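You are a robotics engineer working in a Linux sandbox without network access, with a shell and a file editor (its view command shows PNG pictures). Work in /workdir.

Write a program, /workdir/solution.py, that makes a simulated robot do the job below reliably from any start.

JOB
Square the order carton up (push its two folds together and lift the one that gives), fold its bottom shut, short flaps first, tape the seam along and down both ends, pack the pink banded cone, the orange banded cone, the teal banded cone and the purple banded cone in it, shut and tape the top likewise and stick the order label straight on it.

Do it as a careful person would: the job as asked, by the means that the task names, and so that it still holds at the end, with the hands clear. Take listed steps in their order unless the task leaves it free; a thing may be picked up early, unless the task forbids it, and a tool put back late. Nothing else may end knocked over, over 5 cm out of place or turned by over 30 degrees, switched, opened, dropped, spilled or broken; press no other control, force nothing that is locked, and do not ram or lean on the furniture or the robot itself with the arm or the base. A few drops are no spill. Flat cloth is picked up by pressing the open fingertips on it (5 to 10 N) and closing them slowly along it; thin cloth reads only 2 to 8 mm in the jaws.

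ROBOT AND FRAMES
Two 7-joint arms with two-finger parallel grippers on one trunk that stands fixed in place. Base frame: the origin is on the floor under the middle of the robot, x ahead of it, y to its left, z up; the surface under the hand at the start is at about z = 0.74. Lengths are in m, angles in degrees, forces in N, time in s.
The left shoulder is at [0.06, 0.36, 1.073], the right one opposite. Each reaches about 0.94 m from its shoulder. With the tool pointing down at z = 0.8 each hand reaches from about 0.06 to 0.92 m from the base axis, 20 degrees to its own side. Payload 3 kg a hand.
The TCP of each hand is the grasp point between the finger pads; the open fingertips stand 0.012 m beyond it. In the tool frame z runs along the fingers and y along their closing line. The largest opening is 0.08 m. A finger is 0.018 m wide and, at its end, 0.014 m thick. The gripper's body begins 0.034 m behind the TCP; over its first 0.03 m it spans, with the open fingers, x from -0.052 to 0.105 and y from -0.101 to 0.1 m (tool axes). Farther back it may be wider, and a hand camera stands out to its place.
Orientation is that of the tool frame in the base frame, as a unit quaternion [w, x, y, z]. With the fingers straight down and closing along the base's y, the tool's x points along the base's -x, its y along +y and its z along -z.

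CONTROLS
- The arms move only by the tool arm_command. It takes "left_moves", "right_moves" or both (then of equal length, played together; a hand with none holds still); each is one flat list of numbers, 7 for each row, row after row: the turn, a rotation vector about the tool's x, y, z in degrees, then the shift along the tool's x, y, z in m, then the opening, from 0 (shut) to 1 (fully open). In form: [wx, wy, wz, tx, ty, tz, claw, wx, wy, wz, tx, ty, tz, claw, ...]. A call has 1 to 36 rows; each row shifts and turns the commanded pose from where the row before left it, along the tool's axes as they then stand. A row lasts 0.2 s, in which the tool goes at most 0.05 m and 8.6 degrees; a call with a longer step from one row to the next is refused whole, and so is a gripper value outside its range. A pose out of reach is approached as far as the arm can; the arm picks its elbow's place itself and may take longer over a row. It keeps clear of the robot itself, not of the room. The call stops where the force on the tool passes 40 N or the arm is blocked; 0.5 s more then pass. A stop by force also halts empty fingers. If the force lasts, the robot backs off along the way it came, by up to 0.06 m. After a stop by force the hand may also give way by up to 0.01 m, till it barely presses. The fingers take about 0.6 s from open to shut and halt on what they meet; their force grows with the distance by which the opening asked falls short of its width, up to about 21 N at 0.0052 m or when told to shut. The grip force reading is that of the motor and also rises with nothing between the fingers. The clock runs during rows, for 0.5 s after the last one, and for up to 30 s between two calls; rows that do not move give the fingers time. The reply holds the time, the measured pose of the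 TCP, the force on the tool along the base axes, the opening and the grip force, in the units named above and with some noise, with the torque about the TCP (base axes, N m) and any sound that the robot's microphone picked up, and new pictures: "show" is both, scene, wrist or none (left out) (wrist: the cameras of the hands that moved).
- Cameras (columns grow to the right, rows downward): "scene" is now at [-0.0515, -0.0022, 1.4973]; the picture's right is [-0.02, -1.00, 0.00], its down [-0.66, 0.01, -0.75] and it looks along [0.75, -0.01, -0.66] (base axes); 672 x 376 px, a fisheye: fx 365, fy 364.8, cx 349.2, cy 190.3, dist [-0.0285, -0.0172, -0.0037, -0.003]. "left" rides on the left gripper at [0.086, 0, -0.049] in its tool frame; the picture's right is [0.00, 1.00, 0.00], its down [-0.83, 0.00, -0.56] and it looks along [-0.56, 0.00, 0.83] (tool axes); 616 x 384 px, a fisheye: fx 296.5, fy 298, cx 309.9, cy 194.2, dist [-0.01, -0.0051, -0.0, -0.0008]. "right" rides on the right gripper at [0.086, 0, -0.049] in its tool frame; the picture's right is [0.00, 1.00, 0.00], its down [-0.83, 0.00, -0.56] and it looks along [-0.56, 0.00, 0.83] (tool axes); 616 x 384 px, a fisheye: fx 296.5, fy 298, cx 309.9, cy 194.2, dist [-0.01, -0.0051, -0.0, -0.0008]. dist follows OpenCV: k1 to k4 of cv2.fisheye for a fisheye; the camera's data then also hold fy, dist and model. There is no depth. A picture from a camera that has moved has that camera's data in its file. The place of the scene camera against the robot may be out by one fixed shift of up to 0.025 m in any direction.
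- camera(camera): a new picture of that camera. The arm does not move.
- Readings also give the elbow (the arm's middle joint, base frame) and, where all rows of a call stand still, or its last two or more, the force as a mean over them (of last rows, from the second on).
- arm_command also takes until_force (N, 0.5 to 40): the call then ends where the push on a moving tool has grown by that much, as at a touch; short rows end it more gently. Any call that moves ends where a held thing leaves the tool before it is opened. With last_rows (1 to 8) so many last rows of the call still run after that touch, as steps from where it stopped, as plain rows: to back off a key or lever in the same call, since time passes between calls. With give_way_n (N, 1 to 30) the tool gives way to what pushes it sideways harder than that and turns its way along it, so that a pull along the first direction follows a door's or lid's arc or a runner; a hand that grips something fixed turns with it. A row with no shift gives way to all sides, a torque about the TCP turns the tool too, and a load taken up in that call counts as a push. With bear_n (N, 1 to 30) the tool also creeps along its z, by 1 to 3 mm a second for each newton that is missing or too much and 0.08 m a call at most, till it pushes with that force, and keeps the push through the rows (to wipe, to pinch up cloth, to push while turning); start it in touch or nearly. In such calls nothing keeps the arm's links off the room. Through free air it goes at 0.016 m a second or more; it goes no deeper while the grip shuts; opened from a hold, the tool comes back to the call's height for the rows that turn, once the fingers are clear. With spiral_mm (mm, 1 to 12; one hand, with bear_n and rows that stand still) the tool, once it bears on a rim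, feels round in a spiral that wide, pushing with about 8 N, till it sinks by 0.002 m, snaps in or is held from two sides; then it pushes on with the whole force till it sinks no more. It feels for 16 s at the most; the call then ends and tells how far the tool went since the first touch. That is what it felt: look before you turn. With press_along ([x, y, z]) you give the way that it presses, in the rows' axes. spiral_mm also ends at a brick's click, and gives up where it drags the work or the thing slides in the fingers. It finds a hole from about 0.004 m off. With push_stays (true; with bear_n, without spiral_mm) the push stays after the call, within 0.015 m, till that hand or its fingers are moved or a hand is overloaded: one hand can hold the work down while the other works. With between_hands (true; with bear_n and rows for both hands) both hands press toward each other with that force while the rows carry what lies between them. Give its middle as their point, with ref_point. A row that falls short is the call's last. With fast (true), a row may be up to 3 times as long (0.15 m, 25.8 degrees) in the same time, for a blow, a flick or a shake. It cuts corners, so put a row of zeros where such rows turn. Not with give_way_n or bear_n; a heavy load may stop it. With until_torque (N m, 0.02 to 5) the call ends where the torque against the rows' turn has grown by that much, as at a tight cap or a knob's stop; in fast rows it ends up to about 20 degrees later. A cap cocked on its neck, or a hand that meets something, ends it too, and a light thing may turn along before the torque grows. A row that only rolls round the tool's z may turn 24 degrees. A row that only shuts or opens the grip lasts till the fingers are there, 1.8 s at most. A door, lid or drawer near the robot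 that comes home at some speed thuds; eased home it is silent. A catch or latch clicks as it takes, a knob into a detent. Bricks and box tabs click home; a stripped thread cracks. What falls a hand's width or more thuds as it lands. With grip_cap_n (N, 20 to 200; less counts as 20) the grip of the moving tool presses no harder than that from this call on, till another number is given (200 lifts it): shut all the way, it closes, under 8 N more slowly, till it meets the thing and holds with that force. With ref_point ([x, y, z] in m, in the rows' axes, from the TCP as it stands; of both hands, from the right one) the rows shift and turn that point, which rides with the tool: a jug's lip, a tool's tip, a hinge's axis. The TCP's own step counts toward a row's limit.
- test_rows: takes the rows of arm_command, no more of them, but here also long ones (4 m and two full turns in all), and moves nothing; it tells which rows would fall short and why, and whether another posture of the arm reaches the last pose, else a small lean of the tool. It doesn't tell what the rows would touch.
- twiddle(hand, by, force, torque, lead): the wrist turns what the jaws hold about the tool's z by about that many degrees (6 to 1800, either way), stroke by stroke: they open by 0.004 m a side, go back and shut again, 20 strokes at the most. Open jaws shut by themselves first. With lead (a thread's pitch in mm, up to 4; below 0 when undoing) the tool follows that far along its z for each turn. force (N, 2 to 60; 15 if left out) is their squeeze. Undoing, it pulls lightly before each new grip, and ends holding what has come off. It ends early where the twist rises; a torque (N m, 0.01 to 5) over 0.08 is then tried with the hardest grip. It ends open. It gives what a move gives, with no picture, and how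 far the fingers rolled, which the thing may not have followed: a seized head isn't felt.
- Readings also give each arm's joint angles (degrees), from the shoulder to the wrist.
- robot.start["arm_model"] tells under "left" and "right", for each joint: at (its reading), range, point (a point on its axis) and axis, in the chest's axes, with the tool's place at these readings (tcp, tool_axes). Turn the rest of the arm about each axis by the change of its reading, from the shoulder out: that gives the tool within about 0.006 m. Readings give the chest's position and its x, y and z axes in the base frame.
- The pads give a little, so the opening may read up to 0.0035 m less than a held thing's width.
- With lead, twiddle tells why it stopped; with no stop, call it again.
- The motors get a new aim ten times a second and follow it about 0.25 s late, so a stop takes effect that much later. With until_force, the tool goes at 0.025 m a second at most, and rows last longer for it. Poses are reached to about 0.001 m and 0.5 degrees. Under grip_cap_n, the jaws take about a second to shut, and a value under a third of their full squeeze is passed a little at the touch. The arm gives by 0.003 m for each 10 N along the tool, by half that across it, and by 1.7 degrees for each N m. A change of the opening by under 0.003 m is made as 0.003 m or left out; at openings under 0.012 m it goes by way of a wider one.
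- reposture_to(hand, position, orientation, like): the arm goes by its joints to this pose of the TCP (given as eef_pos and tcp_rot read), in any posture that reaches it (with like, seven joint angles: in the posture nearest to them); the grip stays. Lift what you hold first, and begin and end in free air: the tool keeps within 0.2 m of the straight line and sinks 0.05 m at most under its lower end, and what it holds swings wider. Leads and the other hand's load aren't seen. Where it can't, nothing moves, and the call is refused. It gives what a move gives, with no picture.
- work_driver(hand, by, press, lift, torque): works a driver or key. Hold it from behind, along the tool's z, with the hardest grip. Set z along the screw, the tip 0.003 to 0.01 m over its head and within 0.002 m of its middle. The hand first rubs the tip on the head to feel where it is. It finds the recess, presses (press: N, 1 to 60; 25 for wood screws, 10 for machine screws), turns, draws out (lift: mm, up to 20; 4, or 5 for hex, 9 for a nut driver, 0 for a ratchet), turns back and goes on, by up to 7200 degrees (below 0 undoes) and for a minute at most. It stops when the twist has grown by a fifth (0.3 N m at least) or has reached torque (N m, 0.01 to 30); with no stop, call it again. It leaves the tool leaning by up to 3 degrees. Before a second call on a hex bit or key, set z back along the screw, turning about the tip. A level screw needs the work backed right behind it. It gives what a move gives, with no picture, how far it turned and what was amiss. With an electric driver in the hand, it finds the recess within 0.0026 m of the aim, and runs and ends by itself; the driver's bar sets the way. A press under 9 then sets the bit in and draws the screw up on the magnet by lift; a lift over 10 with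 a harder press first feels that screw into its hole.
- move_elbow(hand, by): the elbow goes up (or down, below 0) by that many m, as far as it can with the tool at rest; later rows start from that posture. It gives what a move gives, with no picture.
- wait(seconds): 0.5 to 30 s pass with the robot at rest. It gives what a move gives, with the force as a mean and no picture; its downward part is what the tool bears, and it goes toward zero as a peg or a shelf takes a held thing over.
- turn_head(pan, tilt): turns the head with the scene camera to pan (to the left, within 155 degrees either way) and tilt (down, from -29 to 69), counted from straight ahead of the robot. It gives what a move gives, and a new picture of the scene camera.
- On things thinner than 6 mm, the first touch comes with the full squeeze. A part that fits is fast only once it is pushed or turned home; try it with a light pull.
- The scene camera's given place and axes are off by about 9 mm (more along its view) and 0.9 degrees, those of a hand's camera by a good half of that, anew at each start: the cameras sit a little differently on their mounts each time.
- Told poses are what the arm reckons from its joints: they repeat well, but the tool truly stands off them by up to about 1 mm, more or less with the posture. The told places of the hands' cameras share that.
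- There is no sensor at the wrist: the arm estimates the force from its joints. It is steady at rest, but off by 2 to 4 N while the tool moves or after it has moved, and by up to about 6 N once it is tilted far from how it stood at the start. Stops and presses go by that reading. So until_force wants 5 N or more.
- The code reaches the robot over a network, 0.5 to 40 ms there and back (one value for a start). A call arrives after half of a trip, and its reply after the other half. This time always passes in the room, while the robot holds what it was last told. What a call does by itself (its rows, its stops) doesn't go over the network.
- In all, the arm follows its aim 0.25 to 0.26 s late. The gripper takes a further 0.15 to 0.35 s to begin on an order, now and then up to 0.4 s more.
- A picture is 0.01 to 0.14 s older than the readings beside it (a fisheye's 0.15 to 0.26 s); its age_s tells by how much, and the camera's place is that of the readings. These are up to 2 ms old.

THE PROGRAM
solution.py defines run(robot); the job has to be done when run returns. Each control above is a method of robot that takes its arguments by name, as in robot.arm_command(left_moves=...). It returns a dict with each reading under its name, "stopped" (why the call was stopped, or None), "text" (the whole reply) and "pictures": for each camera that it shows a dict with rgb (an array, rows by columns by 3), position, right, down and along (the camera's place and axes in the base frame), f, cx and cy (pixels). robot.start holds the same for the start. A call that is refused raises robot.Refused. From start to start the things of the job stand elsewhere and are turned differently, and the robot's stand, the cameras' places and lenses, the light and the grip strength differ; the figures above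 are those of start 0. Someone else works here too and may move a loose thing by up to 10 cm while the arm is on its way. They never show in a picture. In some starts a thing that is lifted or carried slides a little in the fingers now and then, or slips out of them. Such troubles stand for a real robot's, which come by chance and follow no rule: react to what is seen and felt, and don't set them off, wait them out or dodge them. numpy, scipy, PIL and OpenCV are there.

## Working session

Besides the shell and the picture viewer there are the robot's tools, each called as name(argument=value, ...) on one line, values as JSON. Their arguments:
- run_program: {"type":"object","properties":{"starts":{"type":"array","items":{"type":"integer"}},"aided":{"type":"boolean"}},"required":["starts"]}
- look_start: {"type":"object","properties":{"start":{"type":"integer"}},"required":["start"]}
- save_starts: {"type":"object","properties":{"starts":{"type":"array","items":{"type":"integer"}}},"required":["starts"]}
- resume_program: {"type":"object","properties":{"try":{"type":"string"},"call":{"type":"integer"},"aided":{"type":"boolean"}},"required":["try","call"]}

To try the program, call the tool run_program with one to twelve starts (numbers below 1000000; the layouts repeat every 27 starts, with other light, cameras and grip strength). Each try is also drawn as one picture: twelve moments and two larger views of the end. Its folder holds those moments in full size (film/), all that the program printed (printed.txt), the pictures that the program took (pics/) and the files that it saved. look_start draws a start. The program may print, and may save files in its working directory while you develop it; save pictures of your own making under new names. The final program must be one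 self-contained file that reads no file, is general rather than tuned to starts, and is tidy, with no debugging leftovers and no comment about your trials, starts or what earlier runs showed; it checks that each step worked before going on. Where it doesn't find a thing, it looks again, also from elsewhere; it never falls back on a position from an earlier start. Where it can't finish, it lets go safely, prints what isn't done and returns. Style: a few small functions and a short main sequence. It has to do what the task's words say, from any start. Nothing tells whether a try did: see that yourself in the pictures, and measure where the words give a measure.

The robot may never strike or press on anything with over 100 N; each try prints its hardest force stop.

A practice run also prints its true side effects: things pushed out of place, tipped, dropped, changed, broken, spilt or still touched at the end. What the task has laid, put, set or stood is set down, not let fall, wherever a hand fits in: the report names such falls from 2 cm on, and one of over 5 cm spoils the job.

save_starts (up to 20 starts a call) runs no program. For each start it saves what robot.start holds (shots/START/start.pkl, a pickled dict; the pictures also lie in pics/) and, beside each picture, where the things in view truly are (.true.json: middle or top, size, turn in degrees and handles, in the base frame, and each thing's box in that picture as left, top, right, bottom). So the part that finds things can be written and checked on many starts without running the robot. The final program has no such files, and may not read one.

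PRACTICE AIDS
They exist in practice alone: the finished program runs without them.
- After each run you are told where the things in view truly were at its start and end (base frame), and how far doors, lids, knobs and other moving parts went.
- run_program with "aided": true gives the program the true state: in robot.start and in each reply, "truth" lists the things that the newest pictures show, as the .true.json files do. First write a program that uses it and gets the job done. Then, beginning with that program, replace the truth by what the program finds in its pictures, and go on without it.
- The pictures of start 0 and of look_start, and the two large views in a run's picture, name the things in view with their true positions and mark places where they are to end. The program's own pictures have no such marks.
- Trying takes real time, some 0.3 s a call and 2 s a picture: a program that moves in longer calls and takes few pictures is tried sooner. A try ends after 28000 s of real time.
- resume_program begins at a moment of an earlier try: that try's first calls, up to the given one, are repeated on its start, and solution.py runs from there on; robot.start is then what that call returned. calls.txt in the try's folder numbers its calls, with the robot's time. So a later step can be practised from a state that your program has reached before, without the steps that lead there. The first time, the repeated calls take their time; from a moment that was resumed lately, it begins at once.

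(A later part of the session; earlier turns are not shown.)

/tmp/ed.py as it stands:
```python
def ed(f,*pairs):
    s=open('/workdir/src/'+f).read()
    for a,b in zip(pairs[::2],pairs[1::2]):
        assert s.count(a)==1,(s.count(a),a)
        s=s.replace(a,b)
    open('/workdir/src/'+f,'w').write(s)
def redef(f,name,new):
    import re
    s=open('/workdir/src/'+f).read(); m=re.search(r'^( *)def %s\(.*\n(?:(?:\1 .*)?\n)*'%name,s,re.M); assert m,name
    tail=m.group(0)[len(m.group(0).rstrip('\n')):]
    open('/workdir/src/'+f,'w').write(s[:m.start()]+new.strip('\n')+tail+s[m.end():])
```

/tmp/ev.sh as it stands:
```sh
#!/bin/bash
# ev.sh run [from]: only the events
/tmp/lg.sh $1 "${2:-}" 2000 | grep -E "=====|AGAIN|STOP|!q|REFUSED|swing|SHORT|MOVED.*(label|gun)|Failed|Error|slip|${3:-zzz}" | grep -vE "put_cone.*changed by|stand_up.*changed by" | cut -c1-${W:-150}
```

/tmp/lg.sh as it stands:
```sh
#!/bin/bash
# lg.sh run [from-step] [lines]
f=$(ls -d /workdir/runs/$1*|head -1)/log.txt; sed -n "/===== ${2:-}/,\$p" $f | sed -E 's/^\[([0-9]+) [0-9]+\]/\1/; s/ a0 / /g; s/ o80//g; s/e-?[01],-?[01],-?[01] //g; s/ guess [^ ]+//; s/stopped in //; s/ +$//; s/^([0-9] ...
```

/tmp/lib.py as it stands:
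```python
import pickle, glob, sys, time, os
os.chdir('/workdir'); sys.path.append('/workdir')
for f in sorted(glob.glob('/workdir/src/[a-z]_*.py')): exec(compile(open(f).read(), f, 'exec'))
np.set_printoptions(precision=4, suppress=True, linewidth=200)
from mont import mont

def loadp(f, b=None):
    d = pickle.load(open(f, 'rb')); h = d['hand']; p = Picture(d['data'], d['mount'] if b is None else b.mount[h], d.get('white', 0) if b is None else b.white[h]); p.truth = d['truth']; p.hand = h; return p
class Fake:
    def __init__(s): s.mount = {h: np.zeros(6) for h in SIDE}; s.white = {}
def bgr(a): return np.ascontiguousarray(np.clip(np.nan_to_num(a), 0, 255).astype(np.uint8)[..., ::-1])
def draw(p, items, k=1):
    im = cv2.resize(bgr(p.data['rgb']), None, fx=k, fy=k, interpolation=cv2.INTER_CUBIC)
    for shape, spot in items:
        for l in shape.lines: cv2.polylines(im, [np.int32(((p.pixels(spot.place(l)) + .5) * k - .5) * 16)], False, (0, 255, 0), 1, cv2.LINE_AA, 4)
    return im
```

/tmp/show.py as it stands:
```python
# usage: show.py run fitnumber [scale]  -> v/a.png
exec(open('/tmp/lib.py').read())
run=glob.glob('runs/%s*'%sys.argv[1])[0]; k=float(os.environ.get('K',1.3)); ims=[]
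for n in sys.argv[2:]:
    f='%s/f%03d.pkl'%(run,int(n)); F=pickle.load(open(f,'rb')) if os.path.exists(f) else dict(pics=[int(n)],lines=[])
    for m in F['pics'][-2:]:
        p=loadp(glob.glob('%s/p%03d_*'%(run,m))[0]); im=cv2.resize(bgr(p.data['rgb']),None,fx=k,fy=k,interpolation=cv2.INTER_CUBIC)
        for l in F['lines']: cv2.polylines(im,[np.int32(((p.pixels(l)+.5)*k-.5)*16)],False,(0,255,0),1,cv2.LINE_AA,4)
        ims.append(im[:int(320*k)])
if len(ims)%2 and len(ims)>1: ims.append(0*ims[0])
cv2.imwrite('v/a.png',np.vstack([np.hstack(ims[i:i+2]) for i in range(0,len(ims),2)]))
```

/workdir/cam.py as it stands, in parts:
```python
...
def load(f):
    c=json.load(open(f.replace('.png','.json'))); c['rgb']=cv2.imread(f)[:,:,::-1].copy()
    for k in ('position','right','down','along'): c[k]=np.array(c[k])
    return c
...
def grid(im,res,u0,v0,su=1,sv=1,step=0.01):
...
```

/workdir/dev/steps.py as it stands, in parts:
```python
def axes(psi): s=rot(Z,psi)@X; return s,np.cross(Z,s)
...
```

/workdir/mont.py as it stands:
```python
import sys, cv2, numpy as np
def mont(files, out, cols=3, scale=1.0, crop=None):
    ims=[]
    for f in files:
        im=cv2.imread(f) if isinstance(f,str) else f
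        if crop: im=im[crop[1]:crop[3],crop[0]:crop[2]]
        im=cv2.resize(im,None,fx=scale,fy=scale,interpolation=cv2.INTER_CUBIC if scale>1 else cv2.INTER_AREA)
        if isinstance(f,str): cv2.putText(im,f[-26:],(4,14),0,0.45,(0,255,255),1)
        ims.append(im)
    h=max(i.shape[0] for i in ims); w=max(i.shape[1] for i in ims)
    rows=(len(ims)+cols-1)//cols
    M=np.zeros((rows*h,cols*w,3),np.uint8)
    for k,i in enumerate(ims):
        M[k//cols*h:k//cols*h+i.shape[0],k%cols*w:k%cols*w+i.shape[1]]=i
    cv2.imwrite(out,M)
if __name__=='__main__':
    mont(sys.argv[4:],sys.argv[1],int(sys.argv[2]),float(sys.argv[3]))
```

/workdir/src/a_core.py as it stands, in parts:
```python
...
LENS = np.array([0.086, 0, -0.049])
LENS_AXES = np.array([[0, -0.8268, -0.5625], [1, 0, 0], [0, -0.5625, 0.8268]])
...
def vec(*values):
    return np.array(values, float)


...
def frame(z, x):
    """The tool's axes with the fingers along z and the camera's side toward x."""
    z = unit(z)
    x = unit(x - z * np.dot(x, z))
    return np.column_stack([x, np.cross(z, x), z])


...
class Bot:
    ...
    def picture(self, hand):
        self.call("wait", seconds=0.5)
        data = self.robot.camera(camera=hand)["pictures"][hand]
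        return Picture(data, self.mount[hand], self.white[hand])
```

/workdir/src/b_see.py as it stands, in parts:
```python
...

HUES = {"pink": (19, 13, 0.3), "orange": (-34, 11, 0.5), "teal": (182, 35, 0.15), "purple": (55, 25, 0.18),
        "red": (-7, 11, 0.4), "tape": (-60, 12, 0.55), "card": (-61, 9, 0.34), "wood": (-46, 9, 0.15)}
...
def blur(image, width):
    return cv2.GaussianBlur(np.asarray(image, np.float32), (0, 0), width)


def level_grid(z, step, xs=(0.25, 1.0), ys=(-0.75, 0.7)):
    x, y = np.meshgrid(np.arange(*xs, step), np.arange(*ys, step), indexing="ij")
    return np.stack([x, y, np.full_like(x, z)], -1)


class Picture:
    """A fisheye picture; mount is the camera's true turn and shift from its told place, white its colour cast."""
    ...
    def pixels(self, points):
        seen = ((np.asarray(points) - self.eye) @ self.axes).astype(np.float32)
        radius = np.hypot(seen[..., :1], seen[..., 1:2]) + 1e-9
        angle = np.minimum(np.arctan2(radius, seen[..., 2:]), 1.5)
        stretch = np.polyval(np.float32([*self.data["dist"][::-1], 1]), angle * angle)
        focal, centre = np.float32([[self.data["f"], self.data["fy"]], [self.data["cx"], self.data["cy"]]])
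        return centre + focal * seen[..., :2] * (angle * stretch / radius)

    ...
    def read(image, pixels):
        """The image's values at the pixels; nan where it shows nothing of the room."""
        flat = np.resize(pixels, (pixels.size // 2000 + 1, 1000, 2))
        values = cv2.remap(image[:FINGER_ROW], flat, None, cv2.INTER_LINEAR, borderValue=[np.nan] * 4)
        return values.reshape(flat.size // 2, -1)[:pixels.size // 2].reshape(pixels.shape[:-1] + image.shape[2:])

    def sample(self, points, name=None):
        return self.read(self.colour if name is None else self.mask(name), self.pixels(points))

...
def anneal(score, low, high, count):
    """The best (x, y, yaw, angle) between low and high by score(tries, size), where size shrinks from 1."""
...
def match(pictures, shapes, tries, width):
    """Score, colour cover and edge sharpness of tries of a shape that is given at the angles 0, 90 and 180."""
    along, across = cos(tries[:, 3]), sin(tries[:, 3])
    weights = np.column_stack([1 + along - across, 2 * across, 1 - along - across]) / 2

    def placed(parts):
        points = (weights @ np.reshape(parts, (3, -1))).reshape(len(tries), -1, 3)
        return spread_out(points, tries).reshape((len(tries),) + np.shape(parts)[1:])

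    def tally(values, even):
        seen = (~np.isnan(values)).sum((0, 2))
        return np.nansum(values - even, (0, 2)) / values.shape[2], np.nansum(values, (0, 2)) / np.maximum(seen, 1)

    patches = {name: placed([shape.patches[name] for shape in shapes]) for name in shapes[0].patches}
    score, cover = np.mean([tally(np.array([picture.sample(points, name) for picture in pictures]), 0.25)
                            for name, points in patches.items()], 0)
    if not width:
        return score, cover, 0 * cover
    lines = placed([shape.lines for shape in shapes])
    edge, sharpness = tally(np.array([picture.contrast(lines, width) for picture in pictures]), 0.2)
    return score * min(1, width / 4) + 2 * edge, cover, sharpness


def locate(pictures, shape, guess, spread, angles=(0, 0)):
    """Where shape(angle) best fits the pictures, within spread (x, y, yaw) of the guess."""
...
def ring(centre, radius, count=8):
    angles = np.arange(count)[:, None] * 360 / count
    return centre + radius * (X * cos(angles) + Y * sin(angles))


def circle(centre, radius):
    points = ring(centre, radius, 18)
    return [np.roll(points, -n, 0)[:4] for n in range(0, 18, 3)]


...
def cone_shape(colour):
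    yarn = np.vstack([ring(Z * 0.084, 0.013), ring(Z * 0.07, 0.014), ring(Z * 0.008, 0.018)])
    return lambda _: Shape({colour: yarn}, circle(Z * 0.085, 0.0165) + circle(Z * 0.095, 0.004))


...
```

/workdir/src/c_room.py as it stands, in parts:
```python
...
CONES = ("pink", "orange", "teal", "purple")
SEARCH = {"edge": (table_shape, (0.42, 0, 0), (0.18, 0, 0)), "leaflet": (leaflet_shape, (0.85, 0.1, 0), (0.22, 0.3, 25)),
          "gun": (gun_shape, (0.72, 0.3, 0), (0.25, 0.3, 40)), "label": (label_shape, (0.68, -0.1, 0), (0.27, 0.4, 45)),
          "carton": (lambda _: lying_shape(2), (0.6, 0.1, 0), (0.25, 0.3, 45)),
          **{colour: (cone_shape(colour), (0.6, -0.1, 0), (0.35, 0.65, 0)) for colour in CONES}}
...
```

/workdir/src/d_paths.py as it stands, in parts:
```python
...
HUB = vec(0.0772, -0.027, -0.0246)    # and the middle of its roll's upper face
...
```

```bash
cd /workdir; for s in 145 153 158 142 147; do echo "--- $s"; W=130 /tmp/ev.sh 083_start$s | grep -v "changed by" | grep -v slip | head -30; done; echo; /tmp/lg.sh 083_start150 find 40 | grep -E "purple"; /tmp/lg.sh 083_start145 short 40 | grep -E "fit|plan"
```

```text
--- 145
===== find after call 0
===== bench after call 19
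===== open after call 96
AGAIN the flat carton could not be slid into the open
===== stand after call 146
150 stand_up/swing_up | r 396,190,824 F2,3,-2 o48
151 stand_up/swing_up | r 396,189,824 F2,2,-1 o3
152 stand_up/swing_up | r 495,97,1007 F1,1,0 o3
153 stand_up/swing_up | r 504,35,1017 F1,2,-1 o3
155 stand_up/swing_up | r 504,34,1002 F1,3,0 o40
156 stand_up/swing_up | r 504,35,1062 F1,2,0 o40
===== square after call 156
AGAIN the carton would not stay square
===== short after call 183
AGAIN the short flaps would not stay folded
220 bring/carry | r 416,-175,1063 e1,0,69 a1 F-1,1,2 o3 !q27,-26,0,146,0,58,27 STOP row 2 (right hand): the force on the tool chan
AGAIN the carton could not be brought to a good place
    raise Failed("the " + name + " is not to be seen as it should be")
<run_path>.Failed: the carton is not to be seen as it should be
--- 153
===== find after call 0
===== bench after call 19
42 pick_cone/lift_cone | r 365,-32,930 F1,-1,-2 o0 STOP row 3 (right hand): the held thing left the tool; the comma
AGAIN the teal cone could not be stood aside
93 pick_cone/lift_cone | r 583,-242,928 F0,-2,-2 o15 STOP row 3 (right hand): the held thing left the tool; the comma
AGAIN the orange cone could not be stood aside
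===== open after call 149
AGAIN the flat carton could not be slid into the open
===== stand after call 198
  SHORT swing_up/fly right  row 11 (row 11: the arm would meet the other arm; short by 0.021 m and 0.0 degrees)
203 stand_up/swing_up | r 383,199,822 F4,-3,-2 o48
204 stand_up/swing_up | r 383,199,822 e0,0,-2 a1 F-1,-6,-1 o5
205 stand_up/swing_up | r 480,104,1005 e0,0,-2 F-1,0,-2 o3
206 stand_up/swing_up | r 514,71,1015 e1,1,-2 F0,-2,-2 o3
208 stand_up/swing_up | r 514,71,1000 F-1,-2,-1 o40
209 stand_up/swing_up | r 514,71,1060 F-2,-1,-2 o40
===== square after call 209
AGAIN the carton would not stay square
===== short after call 236
AGAIN the short flaps would not stay folded
AGAIN the carton could not be brought to a good place
===== bottom after call 282
===== flip after call 387
396 turn_over/flip | l 407,62,824 e0,7,6 F1,1,3 | r 422,-121,824 e2,-11,6 F0,-2,-3 STOP row 1 (left hand): the force on the tool c
412 bring/carry | r 449,-72,996 e0,0,76 F-1,0,-3 o3 !q30,-5,7,137,1,48,23 STOP row 1 (right hand): the force on the tool changed b
AGAIN the carton could not be brought to a good place
    raise Failed("the " + name + " is not to be seen as it should be")
<run_path>.Failed: the carton is not to be seen as it should be
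--- 158
===== find after call 0
===== bench after call 19
===== open after call 75
AGAIN the flat carton could not be slid into the open
AGAIN the flat carton could not be slid into the open
===== stand after call 140
144 stand_up/swing_up | r 413,169,822 F-1,1,2 o48
145 stand_up/swing_up | r 414,168,822 a1 F-1,-1,2 o3
146 stand_up/swing_up | r 512,77,1008 F-2,0,1 o3
147 stand_up/swing_up | r 519,-3,1017 F0,-1,0 o3
149 stand_up/swing_up | r 518,-4,1004 F0,-1,1 o40
150 stand_up/swing_up | r 518,-4,1063 F0,1,1 o40
===== square after call 150
AGAIN the carton would not stay square
===== short after call 177
AGAIN the short flaps would not stay folded
AGAIN the carton could not be brought to a good place
===== bottom after call 223
AGAIN the seam could not be taped
AGAIN the seam could not be taped
AGAIN the seam could not be taped
    raise Failed(what)
<run_path>.Failed: the seam could not be taped
--- 142
===== find after call 0
===== bench after call 19
70 pick_cone/lift_cone | r 881,-231,930 F1,0,-1 o0 STOP row 3 (right hand): the held thing left the tool; the comma
AGAIN the pink cone could not be stood aside
  SHORT overhead/fly right  row 10 (row 10: the arm is stretched; short by 0.035 m and 0.0 degrees)
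  SHORT overhead/fly right  row 1 (row 1: the arm is stretched; short by 0.034 m and 0.0 degrees)
94 overhead/fly | r 849,-321,1042 e-33,-1,13 F-2,0,-1 !q-8,67,7,22,31,94,86
94 overhead/fly | r 849,-321,1042 e-33,-1,13 F-2,0,-1 !q-8,67,7,22,31,94,86
  SHORT recover_cone/overhead right  row 1 (row 1: the arm is stretched; short by 0.039 m and 7.0 degrees)
  SHORT recover_cone/overhead right  row 1 (row 1: the arm is stretched; short by 0.037 m and 6.0 degrees)
98 recover_cone/overhead | r 851,-314,1040 e-31,-72,-2 a13 F-2,-1,0 !q-8,64,9,27,28,91,86
98 recover_cone/overhead | r 851,-314,1040 e-31,-72,-2 a13 F-2,-1,0 !q-8,64,9,27,28,91,86
  SHORT fly/clear right  row 1 (row 1: the arm is stretched; short by 0.034 m and 0.0 degrees)
===== open after call 115
AGAIN the flat carton could not be slid into the open
===== stand after call 167
171 stand_up/swing_up | r 490,-58,825 F-1,0,0 o48
172 stand_up/swing_up | r 490,-58,826 a1 F0,0,0 o3
173 stand_up/swing_up | r 627,-65,1007 F-1,-1,-1 o3
174 stand_up/swing_up | r 623,-16,1016 F0,-1,-1 o3
176 stand_up/swing_up | r 623,-15,999 F1,-1,0 o40
177 stand_up/swing_up | r 623,-16,1060 F0,-1,-1 o40
===== square after call 177
AGAIN the carton would not stay square
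===== short after call 204
AGAIN the short flaps would not stay folded
AGAIN the carton could not be brought to a good place
===== bottom after call 250
===== flip after call 353
  SHORT fly/clear left h row 4 (row 4: the arm is stretched; short by 0.021 m and 0.0 degrees)
--- 147
===== find after call 0
===== bench after call 19
===== open after call 75
AGAIN the flat carton could not be slid into the open
===== stand after call 124
128 stand_up/swing_up | r 331,14,826 F0,2,0 o48
129 stand_up/swing_up | r 331,14,826 a1 F1,-1,2 o3
130 stand_up/swing_up | r 451,-54,1007 F2,-1,0 o3
131 stand_up/swing_up | r 496,-52,1017 F1,0,-2 o3
133 stand_up/swing_up | r 496,-52,1004 F1,0,-1 o40
134 stand_up/swing_up | r 496,-52,1065 F2,0,-2 o40
===== square after call 134
AGAIN the carton would not stay square
===== short after call 161
AGAIN the short flaps would not stay folded
AGAIN the carton could not be brought to a good place
===== bottom after call 207
===== flip after call 309
318 turn_over/flip | l 410,27,824 e1,8,6 F2,-1,3 | r 417,-156,825 e2,-9,7 F2,-1,-1 STOP row 1 (left hand): the force on the tool c
AGAIN the carton could not be brought to a good place
===== splay after call 343
===== pack after call 361
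===== top after call 449
AGAIN the short flaps would not stay folded
===== label after call 566
AGAIN the carton could not be brought to a good place
  MOVED stick_label/look teal banded cone [435. -21. 793.  -0.   8.] [430. -23. 793.  -0.   8.]
  MOVED stick_label/look purple banded cone [411. -55. 793.  -0.   7.] [406. -56. 793.  -0.   7.]
  MOVED stick_label/look order label [ 609. -153.  815.  -82.    0.] [421. -44. 865. -84.   0.]
===== end after call 623

  fit find_all [] purple 752,-168,0.0 c0.38 s0.39
  fit find_all [] purple 756,-176,0.0 c0.38 s0.39
  fit find_all [] purple 750,-175,0.0 c0.34 s0.47
<run_path>.Failed: not found: purple
  fit flap_angle/look [25, 26] card 499,94,34.2 a1 c0.87 s0.48 true 499,94,34.0 bbf=-6 bw=90 lw=90 rw=90
  fit flap_angle/look [27, 28] card 497,97,30.8 a100 c0.92 s0.47 true 498,96,32.7 bbf=-6 bw=93 lbf=100 lw=87 rbf=101 rw=87
  fit bring/look [29, 30] card 501,95,32.7 a-3 c0.92 s0.42 true 498,96,32.7 bbf=-6 bw=93 lbf=100 lw=87 rbf=101 rw=87
  plan begin_bottom/bring 415,-98,0.4 cost 1.63 here 62.77
  fit bring/look [31, 32] card 398,-108,13.8 a23 c0.89 s0.28 true 433,-96,1.8 bbf=-6 bw=93 lbf=88 lw=87 rbf=88 rw=87
  fit bring/look [31, 32, 33, 34] card 397,-111,11.6 a25 c0.87 s0.24 true 433,-96,1.8 bbf=-6 bw=93 lbf=88 lw=87 rbf=88 rw=87
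  fit bring/look [31, 32, 33, 34, 35, 36] card 424,-82,-5.6 a23 c0.92 s0.23 true 433,-96,1.8 bbf=-6 bw=93 lbf=88 lw=87 rbf=88 rw=87
```

```bash
cd /workdir; ls runs/083_start150/ | head -30 | tr '\n' ' '; K=1 python3 /tmp/show.py 083_start150 1 2 3 4
```

```text
calls.txt film film.png log.txt p001_find_all.survey_left.pkl p002_find_all.survey_right.pkl p003_find_all.survey_left.pkl p004_find_all.survey_right.pkl p005_find_all.survey_left.pkl p006_find_all.survey_right.pkl p007_find_all.survey_left.pkl p008_find_all.survey_right.pkl p009_find_all.survey_left.pkl p010_find_all.survey_right.pkl p011_find_all.survey_left.pkl p012_find_all.survey_right.pkl p013_find_all.survey_left.pkl p014_find_all.survey_right.pkl p015_find_all.survey_left.pkl p016_find_all.survey_right.pkl p017_find_all.survey_left.pkl p018_find_all.survey_right.pkl pics printed.txt solution.py st_find.pkl 
```

```bash
cd /workdir; cat > /tmp/pc.py <<'E'
exec(open('/tmp/lib.py').read())
run=glob.glob('runs/'+sys.argv[1]+'*')[0]; ims=[]
for f in sorted(glob.glob(run+'/p0*'))[6:12]:
    p=loadp(f); d=pickle.load(open(f,'rb')); c=vec(.771,-.168,.74); P=cone_shape('purple')(0).patches['purple']+c
    col=p.read(blur(p.colour,.8),p.pixels(P)); h=np.degrees(np.arctan2(col[:,2]-col[:,1],col[:,0]-col[:,1])); dp=np.hypot(col[:,2]-col[:,1],col[:,0]-col[:,1])
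    print(f[-30:],d['white'],d['mount'],np.round(np.nanmedian(h)),np.round(np.nanmedian(dp),2),np.nanmean(p.sample(P,'purple')))
    u=p.pixels(c+Z*.05).astype(int); im=np.pad(np.array(p.data['rgb']),((60,60),(60,60),(0,0))); u=np.clip(u,0,[615,383])
    ims.append(cv2.resize(im[u[1]:u[1]+120,u[0]:u[0]+120],None,fx=1.7,fy=1.7))
cv2.imwrite('v/a.png',np.hstack(ims)[...,::-1])
E
python3 /tmp/pc.py 083_start150; head -20 runs/083_start150/log.txt | cut -c1-120
```

```text
/p007_find_all.survey_left.pkl [0.2641 0.2527 0.2064] [ 0.002  -0.0064 -0.0028 -0.0003 -0.0068 -0.0066] 40.0 0.36 0.5399095
p008_find_all.survey_right.pkl [0.2206 0.2226 0.1989] [-0.0051 -0.0027  0.0086 -0.0007 -0.0028 -0.003 ] 36.0 0.25 0.49855724
/p009_find_all.survey_left.pkl [0.2641 0.2527 0.2064] [ 0.002  -0.0064 -0.0028 -0.0003 -0.0068 -0.0066] nan nan nan
p010_find_all.survey_right.pkl [0.2206 0.2226 0.1989] [-0.0051 -0.0027  0.0086 -0.0007 -0.0028 -0.003 ] 45.0 0.28 0.59017473
/p011_find_all.survey_left.pkl [0.2641 0.2527 0.2064] [ 0.002  -0.0064 -0.0028 -0.0003 -0.0068 -0.0066] nan nan nan
p012_find_all.survey_right.pkl [0.2206 0.2226 0.1989] [-0.0051 -0.0027  0.0086 -0.0007 -0.0028 -0.003 ] 34.0 0.28 0.50972754
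===== find after call 0
  fit find_all [] wood 395,0,0.0 a0 c0.82 s0.75 guess 420,0,0.0
  fit find_all [] white wood 867,131,5.2 a0 c0.95 s0.76 guess 850,100,0.0
  fit find_all [] red 734,303,5.8 a0 c0.93 s0.66 guess 720,300,0.0
  fit find_all [] white slate 612,-197,-23.3 a0 c1.00 s0.77 guess 680,-100,0.0
  fit find_all [] card 574,63,2.2 a0 c0.99 s0.56 guess 600,100,0.0
  fit find_all [] pink 479,-234,0.0 a0 c0.73 s0.66 guess 600,-100,0.0
  fit find_all [] orange 563,-395,0.0 a0 c0.79 s0.56 guess 600,-100,0.0
  fit find_all [] teal 734,-346,0.0 a0 c0.75 s0.59 guess 600,-100,0.0
  fit find_all [] purple 752,-168,0.0 a0 c0.38 s0.39 guess 600,-100,0.0
  fit find_all [] purple 756,-176,0.0 a0 c0.38 s0.39 guess 600,-100,0.0
  fit find_all [] purple 750,-175,0.0 a0 c0.34 s0.47 guess 600,-100,0.0
Traceback (most recent call last):
  File "solution.py", line 1576, in dev_run
    try: fn(room)
         ~~^^^^^^
  File "solution.py", line 644, in find_all
    raise Failed("not found: " + ", ".join(set(SEARCH) - set(self.spots)))
<run_path>.Failed: not found: purple
/tmp/pc.py:6: RuntimeWarning: All-NaN slice encountered
  print(f[-30:],d['white'],d['mount'],np.round(np.nanmedian(h)),np.round(np.nanmedian(dp),2),np.nanmean(p.sample(P,'purple')))
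/tmp/pc.py:6: RuntimeWarning: Mean of empty slice
  print(f[-30:],d['white'],d['mount'],np.round(np.nanmedian(h)),np.round(np.nanmedian(dp),2),np.nanmean(p.sample(P,'purple')))
```

View /workdir/v/a.png

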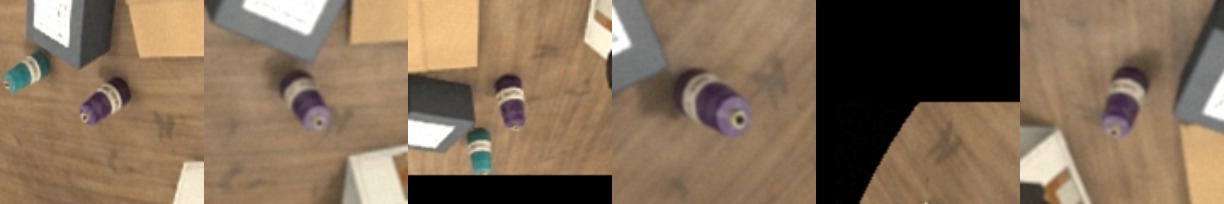

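```bash
cd /workdir; cat > /tmp/cs.py <<'E'
exec(open('/tmp/lib.py').read())
import warnings; warnings.simplefilter('ignore')
seen=set(); D={c:[] for c in CONES+('bg',)}; PER=[]
for run in sorted(glob.glob('runs/0[3-9]*'),reverse=True):
    st=run.split('start')[1]; fs=sorted(glob.glob(run+'/p00[1-6]*survey*'))
    if st in seen or len(fs)<6: continue
    b=Fake(); shots=[(pickle.load(open(f,'rb'))) for f in fs]
    later=sorted(glob.glob(run+'/p0*'))[6:]; cal={}
    for f in later:
        d=pickle.load(open(f,'rb')); cal.setdefault(d['hand'],(d['mount'],d.get('white',0)))
        if len(cal)==2: break
    if len(cal)<2 or np.ndim(cal['left'][1])==0: continue
    seen.add(st); T={}
    for d in shots: T.update(d['truth'])
    P=[Picture(d['data'],*cal[d['hand']]) for d in shots]; row=[st]
    for c in CONES:
        if c+' banded cone' not in T: continue
        pts=cone_shape(c)(0).patches[c]+vec(*T[c+' banded cone']['centre'][:2],.74)
        col=np.vstack([p.read(blur(p.colour,.8),p.pixels(pts)) for p in P]); col=col[np.isfinite(col[:,0])]; D[c].append(col); PER.append((st,c,col))
    D['bg'].append(np.vstack([p.read(blur(p.colour,.8),p.pixels(level_grid(.8,.02,(.3,.95),(-.7,.55)))).reshape(-1,3) for p in P]))
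pickle.dump((D,PER),open('/tmp/cs.pkl','wb')); print(len(seen))
import matplotlib; matplotlib.use('Agg'); import matplotlib.pyplot as plt
fig,ax=plt.subplots(1,2,figsize=(13,6))
for c,k in (('bg','0.7'),('pink','hotpink'),('purple','purple'),('teal','c'),('orange','orange')):
    A=np.vstack(D[c]); A=A[::max(1,len(A)//(20000 if c=='bg' else 3000))]
    ax[0].plot(A[:,0]-A[:,1],A[:,2]-A[:,1],'.',ms=1,color=k); ax[1].plot(np.degrees(np.arctan2(A[:,2]-A[:,1],A[:,0]-A[:,1])),A[:,0],'.',ms=1,color=k)
ax[0].grid(); ax[1].grid(); ax[1].set_xlim(-80,110); plt.tight_layout(); plt.savefig('v/a.png',dpi=85)
E
python3 /tmp/cs.py
```

```text
20Traceback (most recent call last):
  File "/tmp/cs.py", line 22, in <module>
    import matplotlib; matplotlib.use('Agg'); import matplotlib.pyplot as plt
    ^^^^^^^^^^^^^^^^^
ModuleNotFoundError: No module named 'matplotlib'
```

```bash
cd /workdir; cat > /tmp/cs2.py <<'E'
import pickle,numpy as np,cv2
D,PER=pickle.load(open('/tmp/cs.pkl','rb')); im=np.full((560,1120,3),255,np.uint8)
for v in np.arange(-1,1.6,.25):
    cv2.line(im,(int(230+v*220),0),(int(230+v*220),560),(220,220,220)); cv2.line(im,(0,int(230-v*220)),(560,int(230-v*220)),(220,220,220))
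cv2.line(im,(230,0),(230,560),(0,0,0)); cv2.line(im,(0,230),(560,230),(0,0,0))
for h in range(-60,101,20): cv2.line(im,(int(760+h*3),0),(int(760+h*3),560),(220,220,220)); cv2.putText(im,str(h),(int(760+h*3),550),0,.4,(0,0,0))
for v in (3,3.5,4,4.5,5): cv2.putText(im,str(v),(570,int(560-(v-2.5)*170)),0,.4,(0,0,0))
for c,k in (('bg',(170,170,170)),('pink',(180,105,255)),('purple',(128,0,80)),('teal',(160,160,0)),('orange',(0,140,255))):
    A=np.vstack(D[c]); A=A[np.isfinite(A[:,0])]; A=A[::max(1,len(A)//(30000 if c=='bg' else 4000))]
    x,y=A[:,0]-A[:,1],A[:,2]-A[:,1]; h=np.degrees(np.arctan2(y,x)); ok=np.hypot(x,y)>.12
    for u,v in ((230+x*220,230-y*220),((760+h*3)[ok&(h>-63)],(560-(A[:,0]-2.5)*170)[ok&(h>-63)])):
        im[np.clip(v,0,559).astype(int),np.clip(u,0,1119).astype(int)]=k
cv2.imwrite('/workdir/v/a.png',im)
E
python3 /tmp/cs2.py
```

```text
(no output)
```

View /workdir/v/a.png

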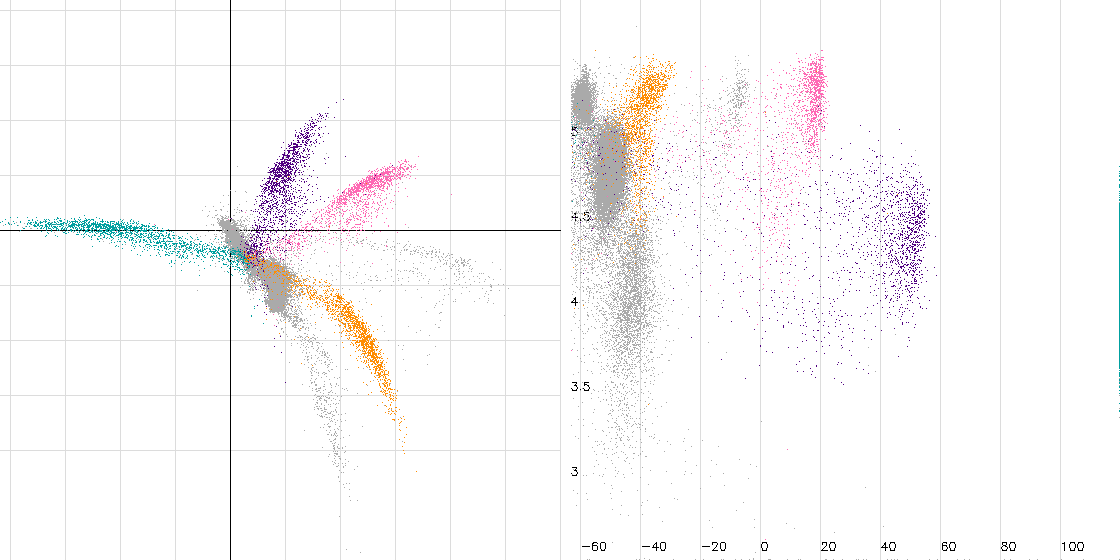

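```bash
cd /workdir; python3 - <<'E'
exec(open('/tmp/ed.py').read())
ed('b_see.py','"pink": (19, 13, 0.3)','"pink": (14, 11, 0.3)','"purple": (55, 25, 0.18)','"purple": (48, 24, 0.14)')
E
cat > /tmp/pd.py <<'E'
exec(open('/tmp/lib.py').read())
run=glob.glob('runs/083_start150*')[0]; fs=sorted(glob.glob(run+'/p0*'))
for k in (6,12):
    P=[loadp(f) for f in fs[k:k+6]]; f=locate(P,*SEARCH['purple']); print(f)
    S=[cone_shape('purple')(0)]*3
    for xy in ((.771,-.168),f.spot[:2]):
        print([np.round(np.ravel(match(P,S,vec(*xy,0,0)[None],w)),2) for w in (0,4,2,1)])
E
python3 /tmp/pd.py
```

```text
Fit(spot=Spot(x=np.float64(0.7713830677842477), y=np.float64(-0.1676322553822682), yaw=np.float64(0.0), z=0.74), angle=np.float64(0.0), cover=np.float64(0.5855747063954672), sharpness=np.float64(0.5448617537816366))
[array([1.33, 0.58, 0.  ]), array([3.79, 0.58, 0.51]), array([3.23, 0.58, 0.52]), array([3.07, 0.58, 0.54])]
[array([1.34, 0.59, 0.  ]), array([3.78, 0.59, 0.51]), array([3.23, 0.59, 0.52]), array([3.09, 0.59, 0.54])]
Fit(spot=Spot(x=np.float64(0.7502174685608956), y=np.float64(-0.1752925371980866), yaw=np.float64(0.0), z=0.74), angle=np.float64(0.0), cover=np.float64(0.35503463745117186), sharpness=np.float64(0.4686089833577474))
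[array([1.62, 0.57, 0.  ]), array([5.29, 0.57, 0.57]), array([3.84, 0.57, 0.5 ]), array([3.37, 0.57, 0.5 ])]
[array([0.53, 0.36, 0.  ]), array([5.08, 0.36, 0.66]), array([4.12, 0.36, 0.59]), array([2.82, 0.36, 0.47])]
```

```bash
cd /workdir; cat > /tmp/sv.py <<'E'
exec(open('/tmp/lib.py').read())
import warnings; warnings.simplefilter('ignore')
def surveys():
    seen=set()
    for run in sorted(glob.glob('runs/0[3-9]*')+glob.glob('runs/1*'),reverse=True):
        st=run.split('start')[1]; al=sorted(glob.glob(run+'/p0*')); fs=[f for f in al if 'survey' in f]
        if st in seen or len(fs)<6 or 'p001' not in fs[0]: continue
        cal={}
        for f in al[6:]:
            d=pickle.load(open(f,'rb')); cal.setdefault(d['hand'],(d['mount'],d.get('white',0)))
            if len(cal)==2: break
        if len(cal)<2 or np.ndim(cal['left'][1])==0: continue
        seen.add(st)
        for k in range(0,len(fs),6):
            shots=[pickle.load(open(f,'rb')) for f in fs[k:k+6]]; T={}
            for d in shots: T.update(d['truth'])
            if T and 'find_all' in fs[k] or k==0: yield st,[Picture(d['data'],*cal[d['hand']]) for d in shots],T
E
cat > /tmp/sv1.py <<'E'
exec(open('/tmp/sv.py').read())
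if sys.argv[1]=='b':
    exec(open('src/b_see.py').read().replace('min(1, width / 4)','min(1, width ** 2 / 4)'))
R=[]
for st,P,T in surveys():
    for c in CONES:
        if c+' banded cone' not in T: continue
        f=locate(P,*SEARCH[c]); e=np.hypot(*(vec(*f.spot[:2])-T[c+' banded cone']['centre'][:2]))*1000; R.append((e,f.cover,f.sharpness))
        if e>4 or f.cover<.58 or f.sharpness<.4: print(sys.argv[1],st,c,np.round(R[-1],2))
print(len(R),np.percentile(R,[0,5,50,95,100],axis=0))
E
(python3 /tmp/sv1.py a > /tmp/o1.txt &  python3 /tmp/sv1.py b > /tmp/o2.txt; wait); cat /tmp/o1.txt /tmp/o2.txt
```

```text
a 150 purple [22.02  0.36  0.47]
a 142 pink [4.02 0.67 0.7 ]
88 [[ 0.3343  0.355   0.4686]
 [ 0.5151  0.6384  0.5596]
 [ 1.4498  0.7477  0.6597]
 [ 3.0808  0.8165  0.7201]
 [22.0249  0.8713  0.7381]]
b 150 purple [0.6  0.57 0.5 ]
b 142 pink [4.19 0.67 0.7 ]
b 142 purple [4.03 0.67 0.62]
88 [[0.2234 0.5725 0.5018]
 [0.5494 0.6384 0.5596]
 [1.4325 0.7476 0.6597]
 [2.711  0.8166 0.7202]
 [4.1897 0.8711 0.7379]]
```

```bash
cd /workdir; /tmp/lg.sh 083_start145 short 60 | sed -n '/plan/,$p' | head -14; echo; /tmp/lg.sh 083_start153 flip 40; echo;  /tmp/lg.sh 083_start158 bottom 400 | grep -E "fit|taped|AGAIN|STOP|slip|!q"
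```

```text
  plan begin_bottom/bring 415,-98,0.4 cost 1.63 here 62.77
217 bring/carry | r 543,30,994 F-1,2,-1 o56
218 bring/carry | r 543,30,994 F-1,2,0 o3
219 bring/carry | r 416,-175,1086 F0,2,0 o3
220 bring/carry | r 416,-175,1063 e1,0,69 a1 F-1,1,2 o3 !q27,-26,0,146,0,58,27 STOP row 2 (right hand): the force on the tool changed by as muc
221 bring/carry | r 416,-174,1062 a1 F-1,2,1 o40
AGAIN the carton could not be brought to a good place
  fit bring/look [31, 32] card 398,-108,13.8 a23 c0.89 s0.28 true 433,-96,1.8 bbf=-6 bw=93 lbf=88 lw=87 rbf=88 rw=87
  fit bring/look [31, 32, 33, 34] card 397,-111,11.6 a25 c0.87 s0.24 true 433,-96,1.8 bbf=-6 bw=93 lbf=88 lw=87 rbf=88 rw=87
  fit bring/look [31, 32, 33, 34, 35, 36] card 424,-82,-5.6 a23 c0.92 s0.23 true 433,-96,1.8 bbf=-6 bw=93 lbf=88 lw=87 rbf=88 rw=87
VERTED), flaps_shape(INVERTED, Y), lambda goal: carry(room, goal, INVERTED))
    ~~~~~^^^^^^^^^^^^^^^^^^^^^^^^^^^^^^^^^^^^^^^^^^^^^^^^^^^^^^^^^^^^^^^^^^^^^^^^^^^^^^^^^^^^^^^^^^^^^
  File "solution.py", line 1173, in bring
    spot = room.look("carton", shape, (-15, 25)).spot

===== flip after call 387
  plan turn_over 431,3,13.5 cost 1.21 here 2.34
  plan turn_over 414,-27,4.8 cost 0.12 here 0.23
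392 take_between | l 416,28,858 F1,-1,3 | r 438,-199,858 F1,0,-2
393 take_between | l 420,5,858 e0,8,-1 F-4,19,6 | r 438,-177,858 e2,-9,0 F2,-19,-3
395 take_between | l 408,62,846 e1,7,-1 F0,19,2 | r 423,-120,846 e3,-10,-1 F-2,-21,-4
395 take_between | l 408,62,846 e1,7,-1 F0,19,2 | r 423,-120,846 e3,-10,-1 F-2,-21,-4
396 turn_over/flip | l 407,62,824 e0,7,6 F1,1,3 | r 422,-121,824 e2,-11,6 F0,-2,-3 STOP row 1 (left hand): the force on the tool changed by as much
397 flip/unclasp | l 405,92,824 F0,-3,2 | r 425,-151,824 F-3,-1,-3
  fit bring/look [60, 61] card 413,-29,4.8 a1 c0.93 s0.46 true 413,-30,5.1 bw=89 lw=91 rw=91
  plan turn_over/bring 431,3,13.5 cost 1.12 here 2.24
409 bring/carry | r 420,-107,920 F-1,0,-2 o56
410 bring/carry | r 419,-106,920 F-2,0,-2 o3
411 bring/carry | r 449,-71,1012 F-2,1,-4 o3
412 bring/carry | r 449,-72,996 e0,0,76 F-1,0,-3 o3 !q30,-5,7,137,1,48,23 STOP row 1 (right hand): the force on the tool changed by as muc
413 bring/carry | r 449,-72,996 F-1,-1,-2 o40
AGAIN the carton could not be brought to a good place
  fit bring/look [62, 63] card 436,-29,32.7 a-10 c0.94 s0.29 true 422,-40,32.8 bbf=90 bw=89 lw=91 rbf=91 rw=91
  fit bring/look [62, 63, 64, 65] card 436,-25,32.5 a-13 c0.92 s0.26 true 422,-40,32.8 bbf=90 bw=89 lw=91 rbf=91 rw=91
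  fit bring/look [62, 63, 64, 65, 66, 67] card 429,-33,32.7 a21 c0.93 s0.26 true 422,-40,32.8 bbf=90 bw=89 lw=91 rbf=91 rw=91
a goal: carry(room, goal, UPRIGHT), room.spots["carton"])
    ~~~~~^^^^^^^^^^^^^^^^^^^^^^^^^^^^^^^^^^^^^^^^^^^^^^^^^^^^^^^^^^^^^^^^^^^^^^^^^^^^^^^^^^^^^^^^^^^^^^^^^^^^^^^^^^^^^^^^
  File "solution.py", line 1173, in bring
    spot = room.look("carton", shape, (-15, 25)).spot
           ~~~~~~~~~^^^^^^^^^^^^^^^^^^^^^^^^^^^^
  File "solution.py", line 671, in look
    raise Failed("the " + name + " is not to be seen as it should be")
<run_path>.Failed: the carton is not to be seen as it should be


  fit flap_angle/look [31, 32] card 425,-67,9.3 a-2 c0.96 s0.41 true 424,-63,9.7 bbf=-5 bw=93 lbf=89 lw=87 rbf=89 rw=87
  fit flap_angle/look [33, 34] card 426,-74,7.7 a91 c0.97 s0.42 true 424,-63,9.7 bbf=-5 bw=93 lbf=89 lw=87 rbf=89 rw=87
  fit flap_angle/look [35, 36] card 427,-72,7.4 a89 c1.00 s0.41 true 429,-70,8.0 bbf=90 bw=88 fbf=90 lbf=91 lw=92 rbf=90 rw=92
  fit take_gun/approach [37] red 719,386,0.6 c1.00 s0.67
  fit seal/look [40, 41] card 427,-73,6.9 a90 c1.00 s0.43 true 428,-71,7.5 bbf=53 bw=90 fbf=53 lbf=87 lw=90 rbf=87 rw=90
  taped seal/tape_on_top [40, 41] False 000000000000
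AGAIN the seam could not be taped
  fit take_gun/approach [42] red 719,387,0.9 c1.00 s0.66
  fit seal/look [45, 46] card 431,-71,7.1 a90 c1.00 s0.42 true 432,-69,7.5 bbf=53 bw=90 fbf=53 lbf=87 lw=90 rbf=87 rw=90
  taped seal/tape_on_top [45, 46] False 000000000000
AGAIN the seam could not be taped
  fit take_gun/approach [47] red 719,388,1.2 c1.00 s0.66
  fit seal/look [50, 51] card 432,-70,6.8 a90 c1.00 s0.42 true 433,-68,6.9 bbf=53 bw=90 fbf=53 lbf=88 lw=90 rbf=88 rw=90
  taped seal/tape_on_top [50, 51] False 000000000000
AGAIN the seam could not be taped
  fit take_gun/approach [52] red 720,389,1.6 c1.00 s0.67
  fit seal/look [55, 56] card 433,-68,6.5 a90 c1.00 s0.42 true 434,-66,6.3 bbf=53 bw=90 fbf=53 ftf=2 lbf=88 lw=90 rbf=88 rw=90
  taped seal/tape_on_top [55, 56] False 000000000000
    for attempt in attempts("the seam could not be taped", 4):
<run_path>.Failed: the seam could not be taped
```

```bash
cd /workdir; python3 - <<'E'
exec(open('/tmp/ed.py').read())
ed('b_see.py','min(1, width / 4)','min(1, width ** 2 / 4)')
E
/tmp/lg.sh 083_start158 bottom 400 | sed -n '/take_gun.approach/,/AGAIN/p' | head -40; grep slip runs/083_start158/log.txt
```

```text
263 take_gun/approach | l 626,416,990 F0,-1,0 o64
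  fit take_gun/approach [37] red 719,386,0.6 c1.00 s0.67
266 take_gun | l 537,416,820 F0,-2,-1 o64
267 take_gun | l 537,416,770 F1,0,0 o64
268 take_gun | l 537,416,770 F1,1,3 o22
269 take_gun | l 536,416,869 a1 F0,-1,-4 o22
270 take_gun | l 537,416,1069 F1,0,-5 o22
281 put_gun | l 537,416,880 F-1,0,-4 o22
282 put_gun | l 537,417,772 F1,0,-3 o22
283 put_gun | l 537,417,771 F1,1,0 o64
284 put_gun | l 536,417,872 F1,0,-1 o64
  fit seal/look [40, 41] card 427,-73,6.9 a90 c1.00 s0.43 true 428,-71,7.5 bbf=53 bw=90 fbf=53 lbf=87 lw=90 rbf=87 rw=90
  taped seal/tape_on_top [40, 41] False 000000000000
AGAIN the seam could not be taped
306 take_gun/approach | l 627,418,990 F0,-1,-1 o64
  fit take_gun/approach [42] red 719,387,0.9 c1.00 s0.66
309 take_gun | l 537,417,820 F0,0,1 o64
310 take_gun | l 537,416,770 F-2,-1,-1 o64
311 take_gun | l 536,417,769 F0,0,-1 o22
312 take_gun | l 536,417,869 F0,0,-5 o22
313 take_gun | l 536,417,1070 F0,0,-4 o22
324 put_gun | l 535,417,881 F1,-1,-3 o22
325 put_gun | l 536,416,771 F-1,-1,-5 o22
326 put_gun | l 537,416,771 F0,1,-2 o64
327 put_gun | l 536,416,870 F0,-1,0 o64
  fit seal/look [45, 46] card 431,-71,7.1 a90 c1.00 s0.42 true 432,-69,7.5 bbf=53 bw=90 fbf=53 lbf=87 lw=90 rbf=87 rw=90
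  taped seal/tape_on_top [45, 46] False 000000000000
AGAIN the seam could not be taped
349 take_gun/approach | l 626,419,990 F0,1,-2 o64
  fit take_gun/approach [47] red 719,388,1.2 c1.00 s0.66
352 take_gun | l 537,417,820 F3,-1,0 o64
353 take_gun | l 536,417,770 F0,-1,0 o64
354 take_gun | l 537,416,770 F1,-2,0 o22
355 take_gun | l 537,417,870 a1 F2,1,-5 o22
356 take_gun | l 538,417,1070 F-1,0,-5 o22
367 put_gun | l 536,417,880 F0,-1,-4 o22
368 put_gun | l 536,417,772 F-2,1,-3 o22
369 put_gun | l 537,417,772 F0,0,0 o64
370 put_gun | l 537,417,871 F-1,1,0 o64
  fit seal/look [50, 51] card 432,-70,6.8 a90 c1.00 s0.42 true 433,-68,6.9 bbf=53 bw=90 fbf=53 lbf=88 lw=90 rbf=88 rw=90
```

```bash
cd /workdir; cat > /tmp/gs.py <<'E'
exec(open('/tmp/lib.py').read())
import warnings; warnings.simplefilter('ignore')
def slip(p):
    d=p.data; A=np.array([d['right'],d['down'],d['along']]).T@LENS_AXES.T; axes=frame(A[:,2],A[:,0]); point=np.array(d['position'])-axes@LENS; picture=p
    def score(tries, size, parts=False):
        turns = Rotation.from_euler("y", tries[:, 2:3], degrees=True).as_matrix() @ axes.T
        hubs, width = HUB + tries[:, None, :3] * [1, 1, 0], 0.0002 + 0.006 * size
        band, beside = (point + np.hstack([ring(hubs, 0.038 + way, 72), ring(hubs, 0.0535 - way, 72)]) @ turns for way in (width, -width))
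        step = np.linalg.norm(picture.sample(band) - picture.sample(beside), axis=-1)
        marks = step / (step + 0.3) + picture.sample(band, "tape")
        if parts: return band[0],np.nanmean(step / (step + 0.3)),np.nanmean(picture.sample(band, "tape")),np.isfinite(marks).sum(),np.nanmedian(picture.sample(band)[0],0)
        return np.nansum(marks, 1) / (np.isfinite(marks).sum(1) + 5)
    best = anneal(score, vec(-0.03, -0.004, -5, 0), vec(0.03, 0.004, 35, 0), 2000)
    return best,score(best[None],.3)[0],score(best[None],.3,True)
if __name__=='__main__':
  ims=[]
  for f in sorted(glob.glob('runs/08[23]*/p*gun_slip*')):
    if 'start120' in f or ('158' in f and int(f.split('/p')[1][:3])>39): continue
    p=loadp(f); b,s,(band,e,t,n,c)=slip(p); print(f[5:32],np.round(b*[1000,1000,1,0],1),'%.2f e%.2f t%.2f n%d'%(s,e,t,n),'hue %.0f depth %.2f'%(np.degrees(np.arctan2(c[2]-c[1],c[0]-c[1])),np.hypot(c[2]-c[1],c[0]-c[1])))
    if '158' in f:
        im=np.array(p.data['rgb']).copy()
        for u in p.pixels(band): cv2.circle(im,tuple(int(v) for v in u),1,(0,255,0),-1)
        ims.append(im)
  cv2.imwrite('v/a.png',np.hstack(ims)[...,::-1])
E
python3 /tmp/gs.py
```

```text
082_start115/p036_gun_slip. [ 1.8  0.2 -2.6  0. ] 1.43 e0.77 t0.79 n58 hue -56 depth 0.62
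082_start115/p037_gun_slip. [ 1.8  0.3 -2.2  0. ] 1.59 e0.75 t0.97 n59 hue -63 depth 0.86
082_start119/p036_gun_slip. [ 0.1  0.3 -0.6  0. ] 1.25 e0.78 t0.68 n25 hue -56 depth 0.63
082_start119/p037_gun_slip. [ 1.1  0.  -0.2  0. ] 1.42 e0.75 t0.92 n29 hue -61 depth 0.74
082_start119/p067_gun_slip. [ 0.1  0.2 -0.5  0. ] 1.35 e0.86 t0.69 n26 hue -54 depth 0.63
082_start119/p068_gun_slip. [ 1.   0.2 -0.2  0. ] 1.47 e0.77 t0.96 n29 hue -63 depth 0.77
083_start142/p045_gun_slip. [ 0.2  1.4 -0.8  0. ] 1.04 e0.83 t0.68 n13 hue -55 depth 0.68
083_start142/p046_gun_slip. [ 1.2  0.6 -0.7  0. ] 1.07 e0.68 t0.86 n12 hue -62 depth 0.81
083_start142/p088_gun_slip. [ 1.9  0.8 -0.4  0. ] 1.13 e0.87 t0.57 n14 hue -56 depth 0.69
083_start142/p089_gun_slip. [ 4.4  0.7 -0.6  0. ] 1.24 e0.80 t0.85 n15 hue -62 depth 0.84
083_start147/p036_gun_slip. [-0.8 -0.1  1.4  0. ] 1.31 e0.84 t0.74 n21 hue -59 depth 0.67
083_start147/p037_gun_slip. [ 1.  -1.3  0.9  0. ] 1.27 e0.65 t0.91 n22 hue -64 depth 0.85
083_start147/p069_gun_slip. [-0.8 -0.2  1.6  0. ] 1.35 e0.84 t0.80 n21 hue -57 depth 0.70
083_start147/p070_gun_slip. [ 0.8 -1.1  1.   0. ] 1.25 e0.66 t0.88 n22 hue -65 depth 0.87
083_start153/p054_gun_slip. [-0.9  1.4 22.2  0. ] 1.58 e0.81 t0.87 n80 hue -52 depth 0.68
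083_start153/p055_gun_slip. [ 2.6  1.3 27.   0. ] 1.57 e0.82 t0.84 n87 hue -66 depth 0.98
083_start158/p038_gun_slip. [ 3.1 -1.1 34.6  0. ] 0.73 e0.53 t0.24 n78 hue -46 depth 0.84
083_start158/p039_gun_slip. [11.1  4.  -0.4  0. ] 0.55 e0.93 t1.00 n2 hue -61 depth 0.82
```

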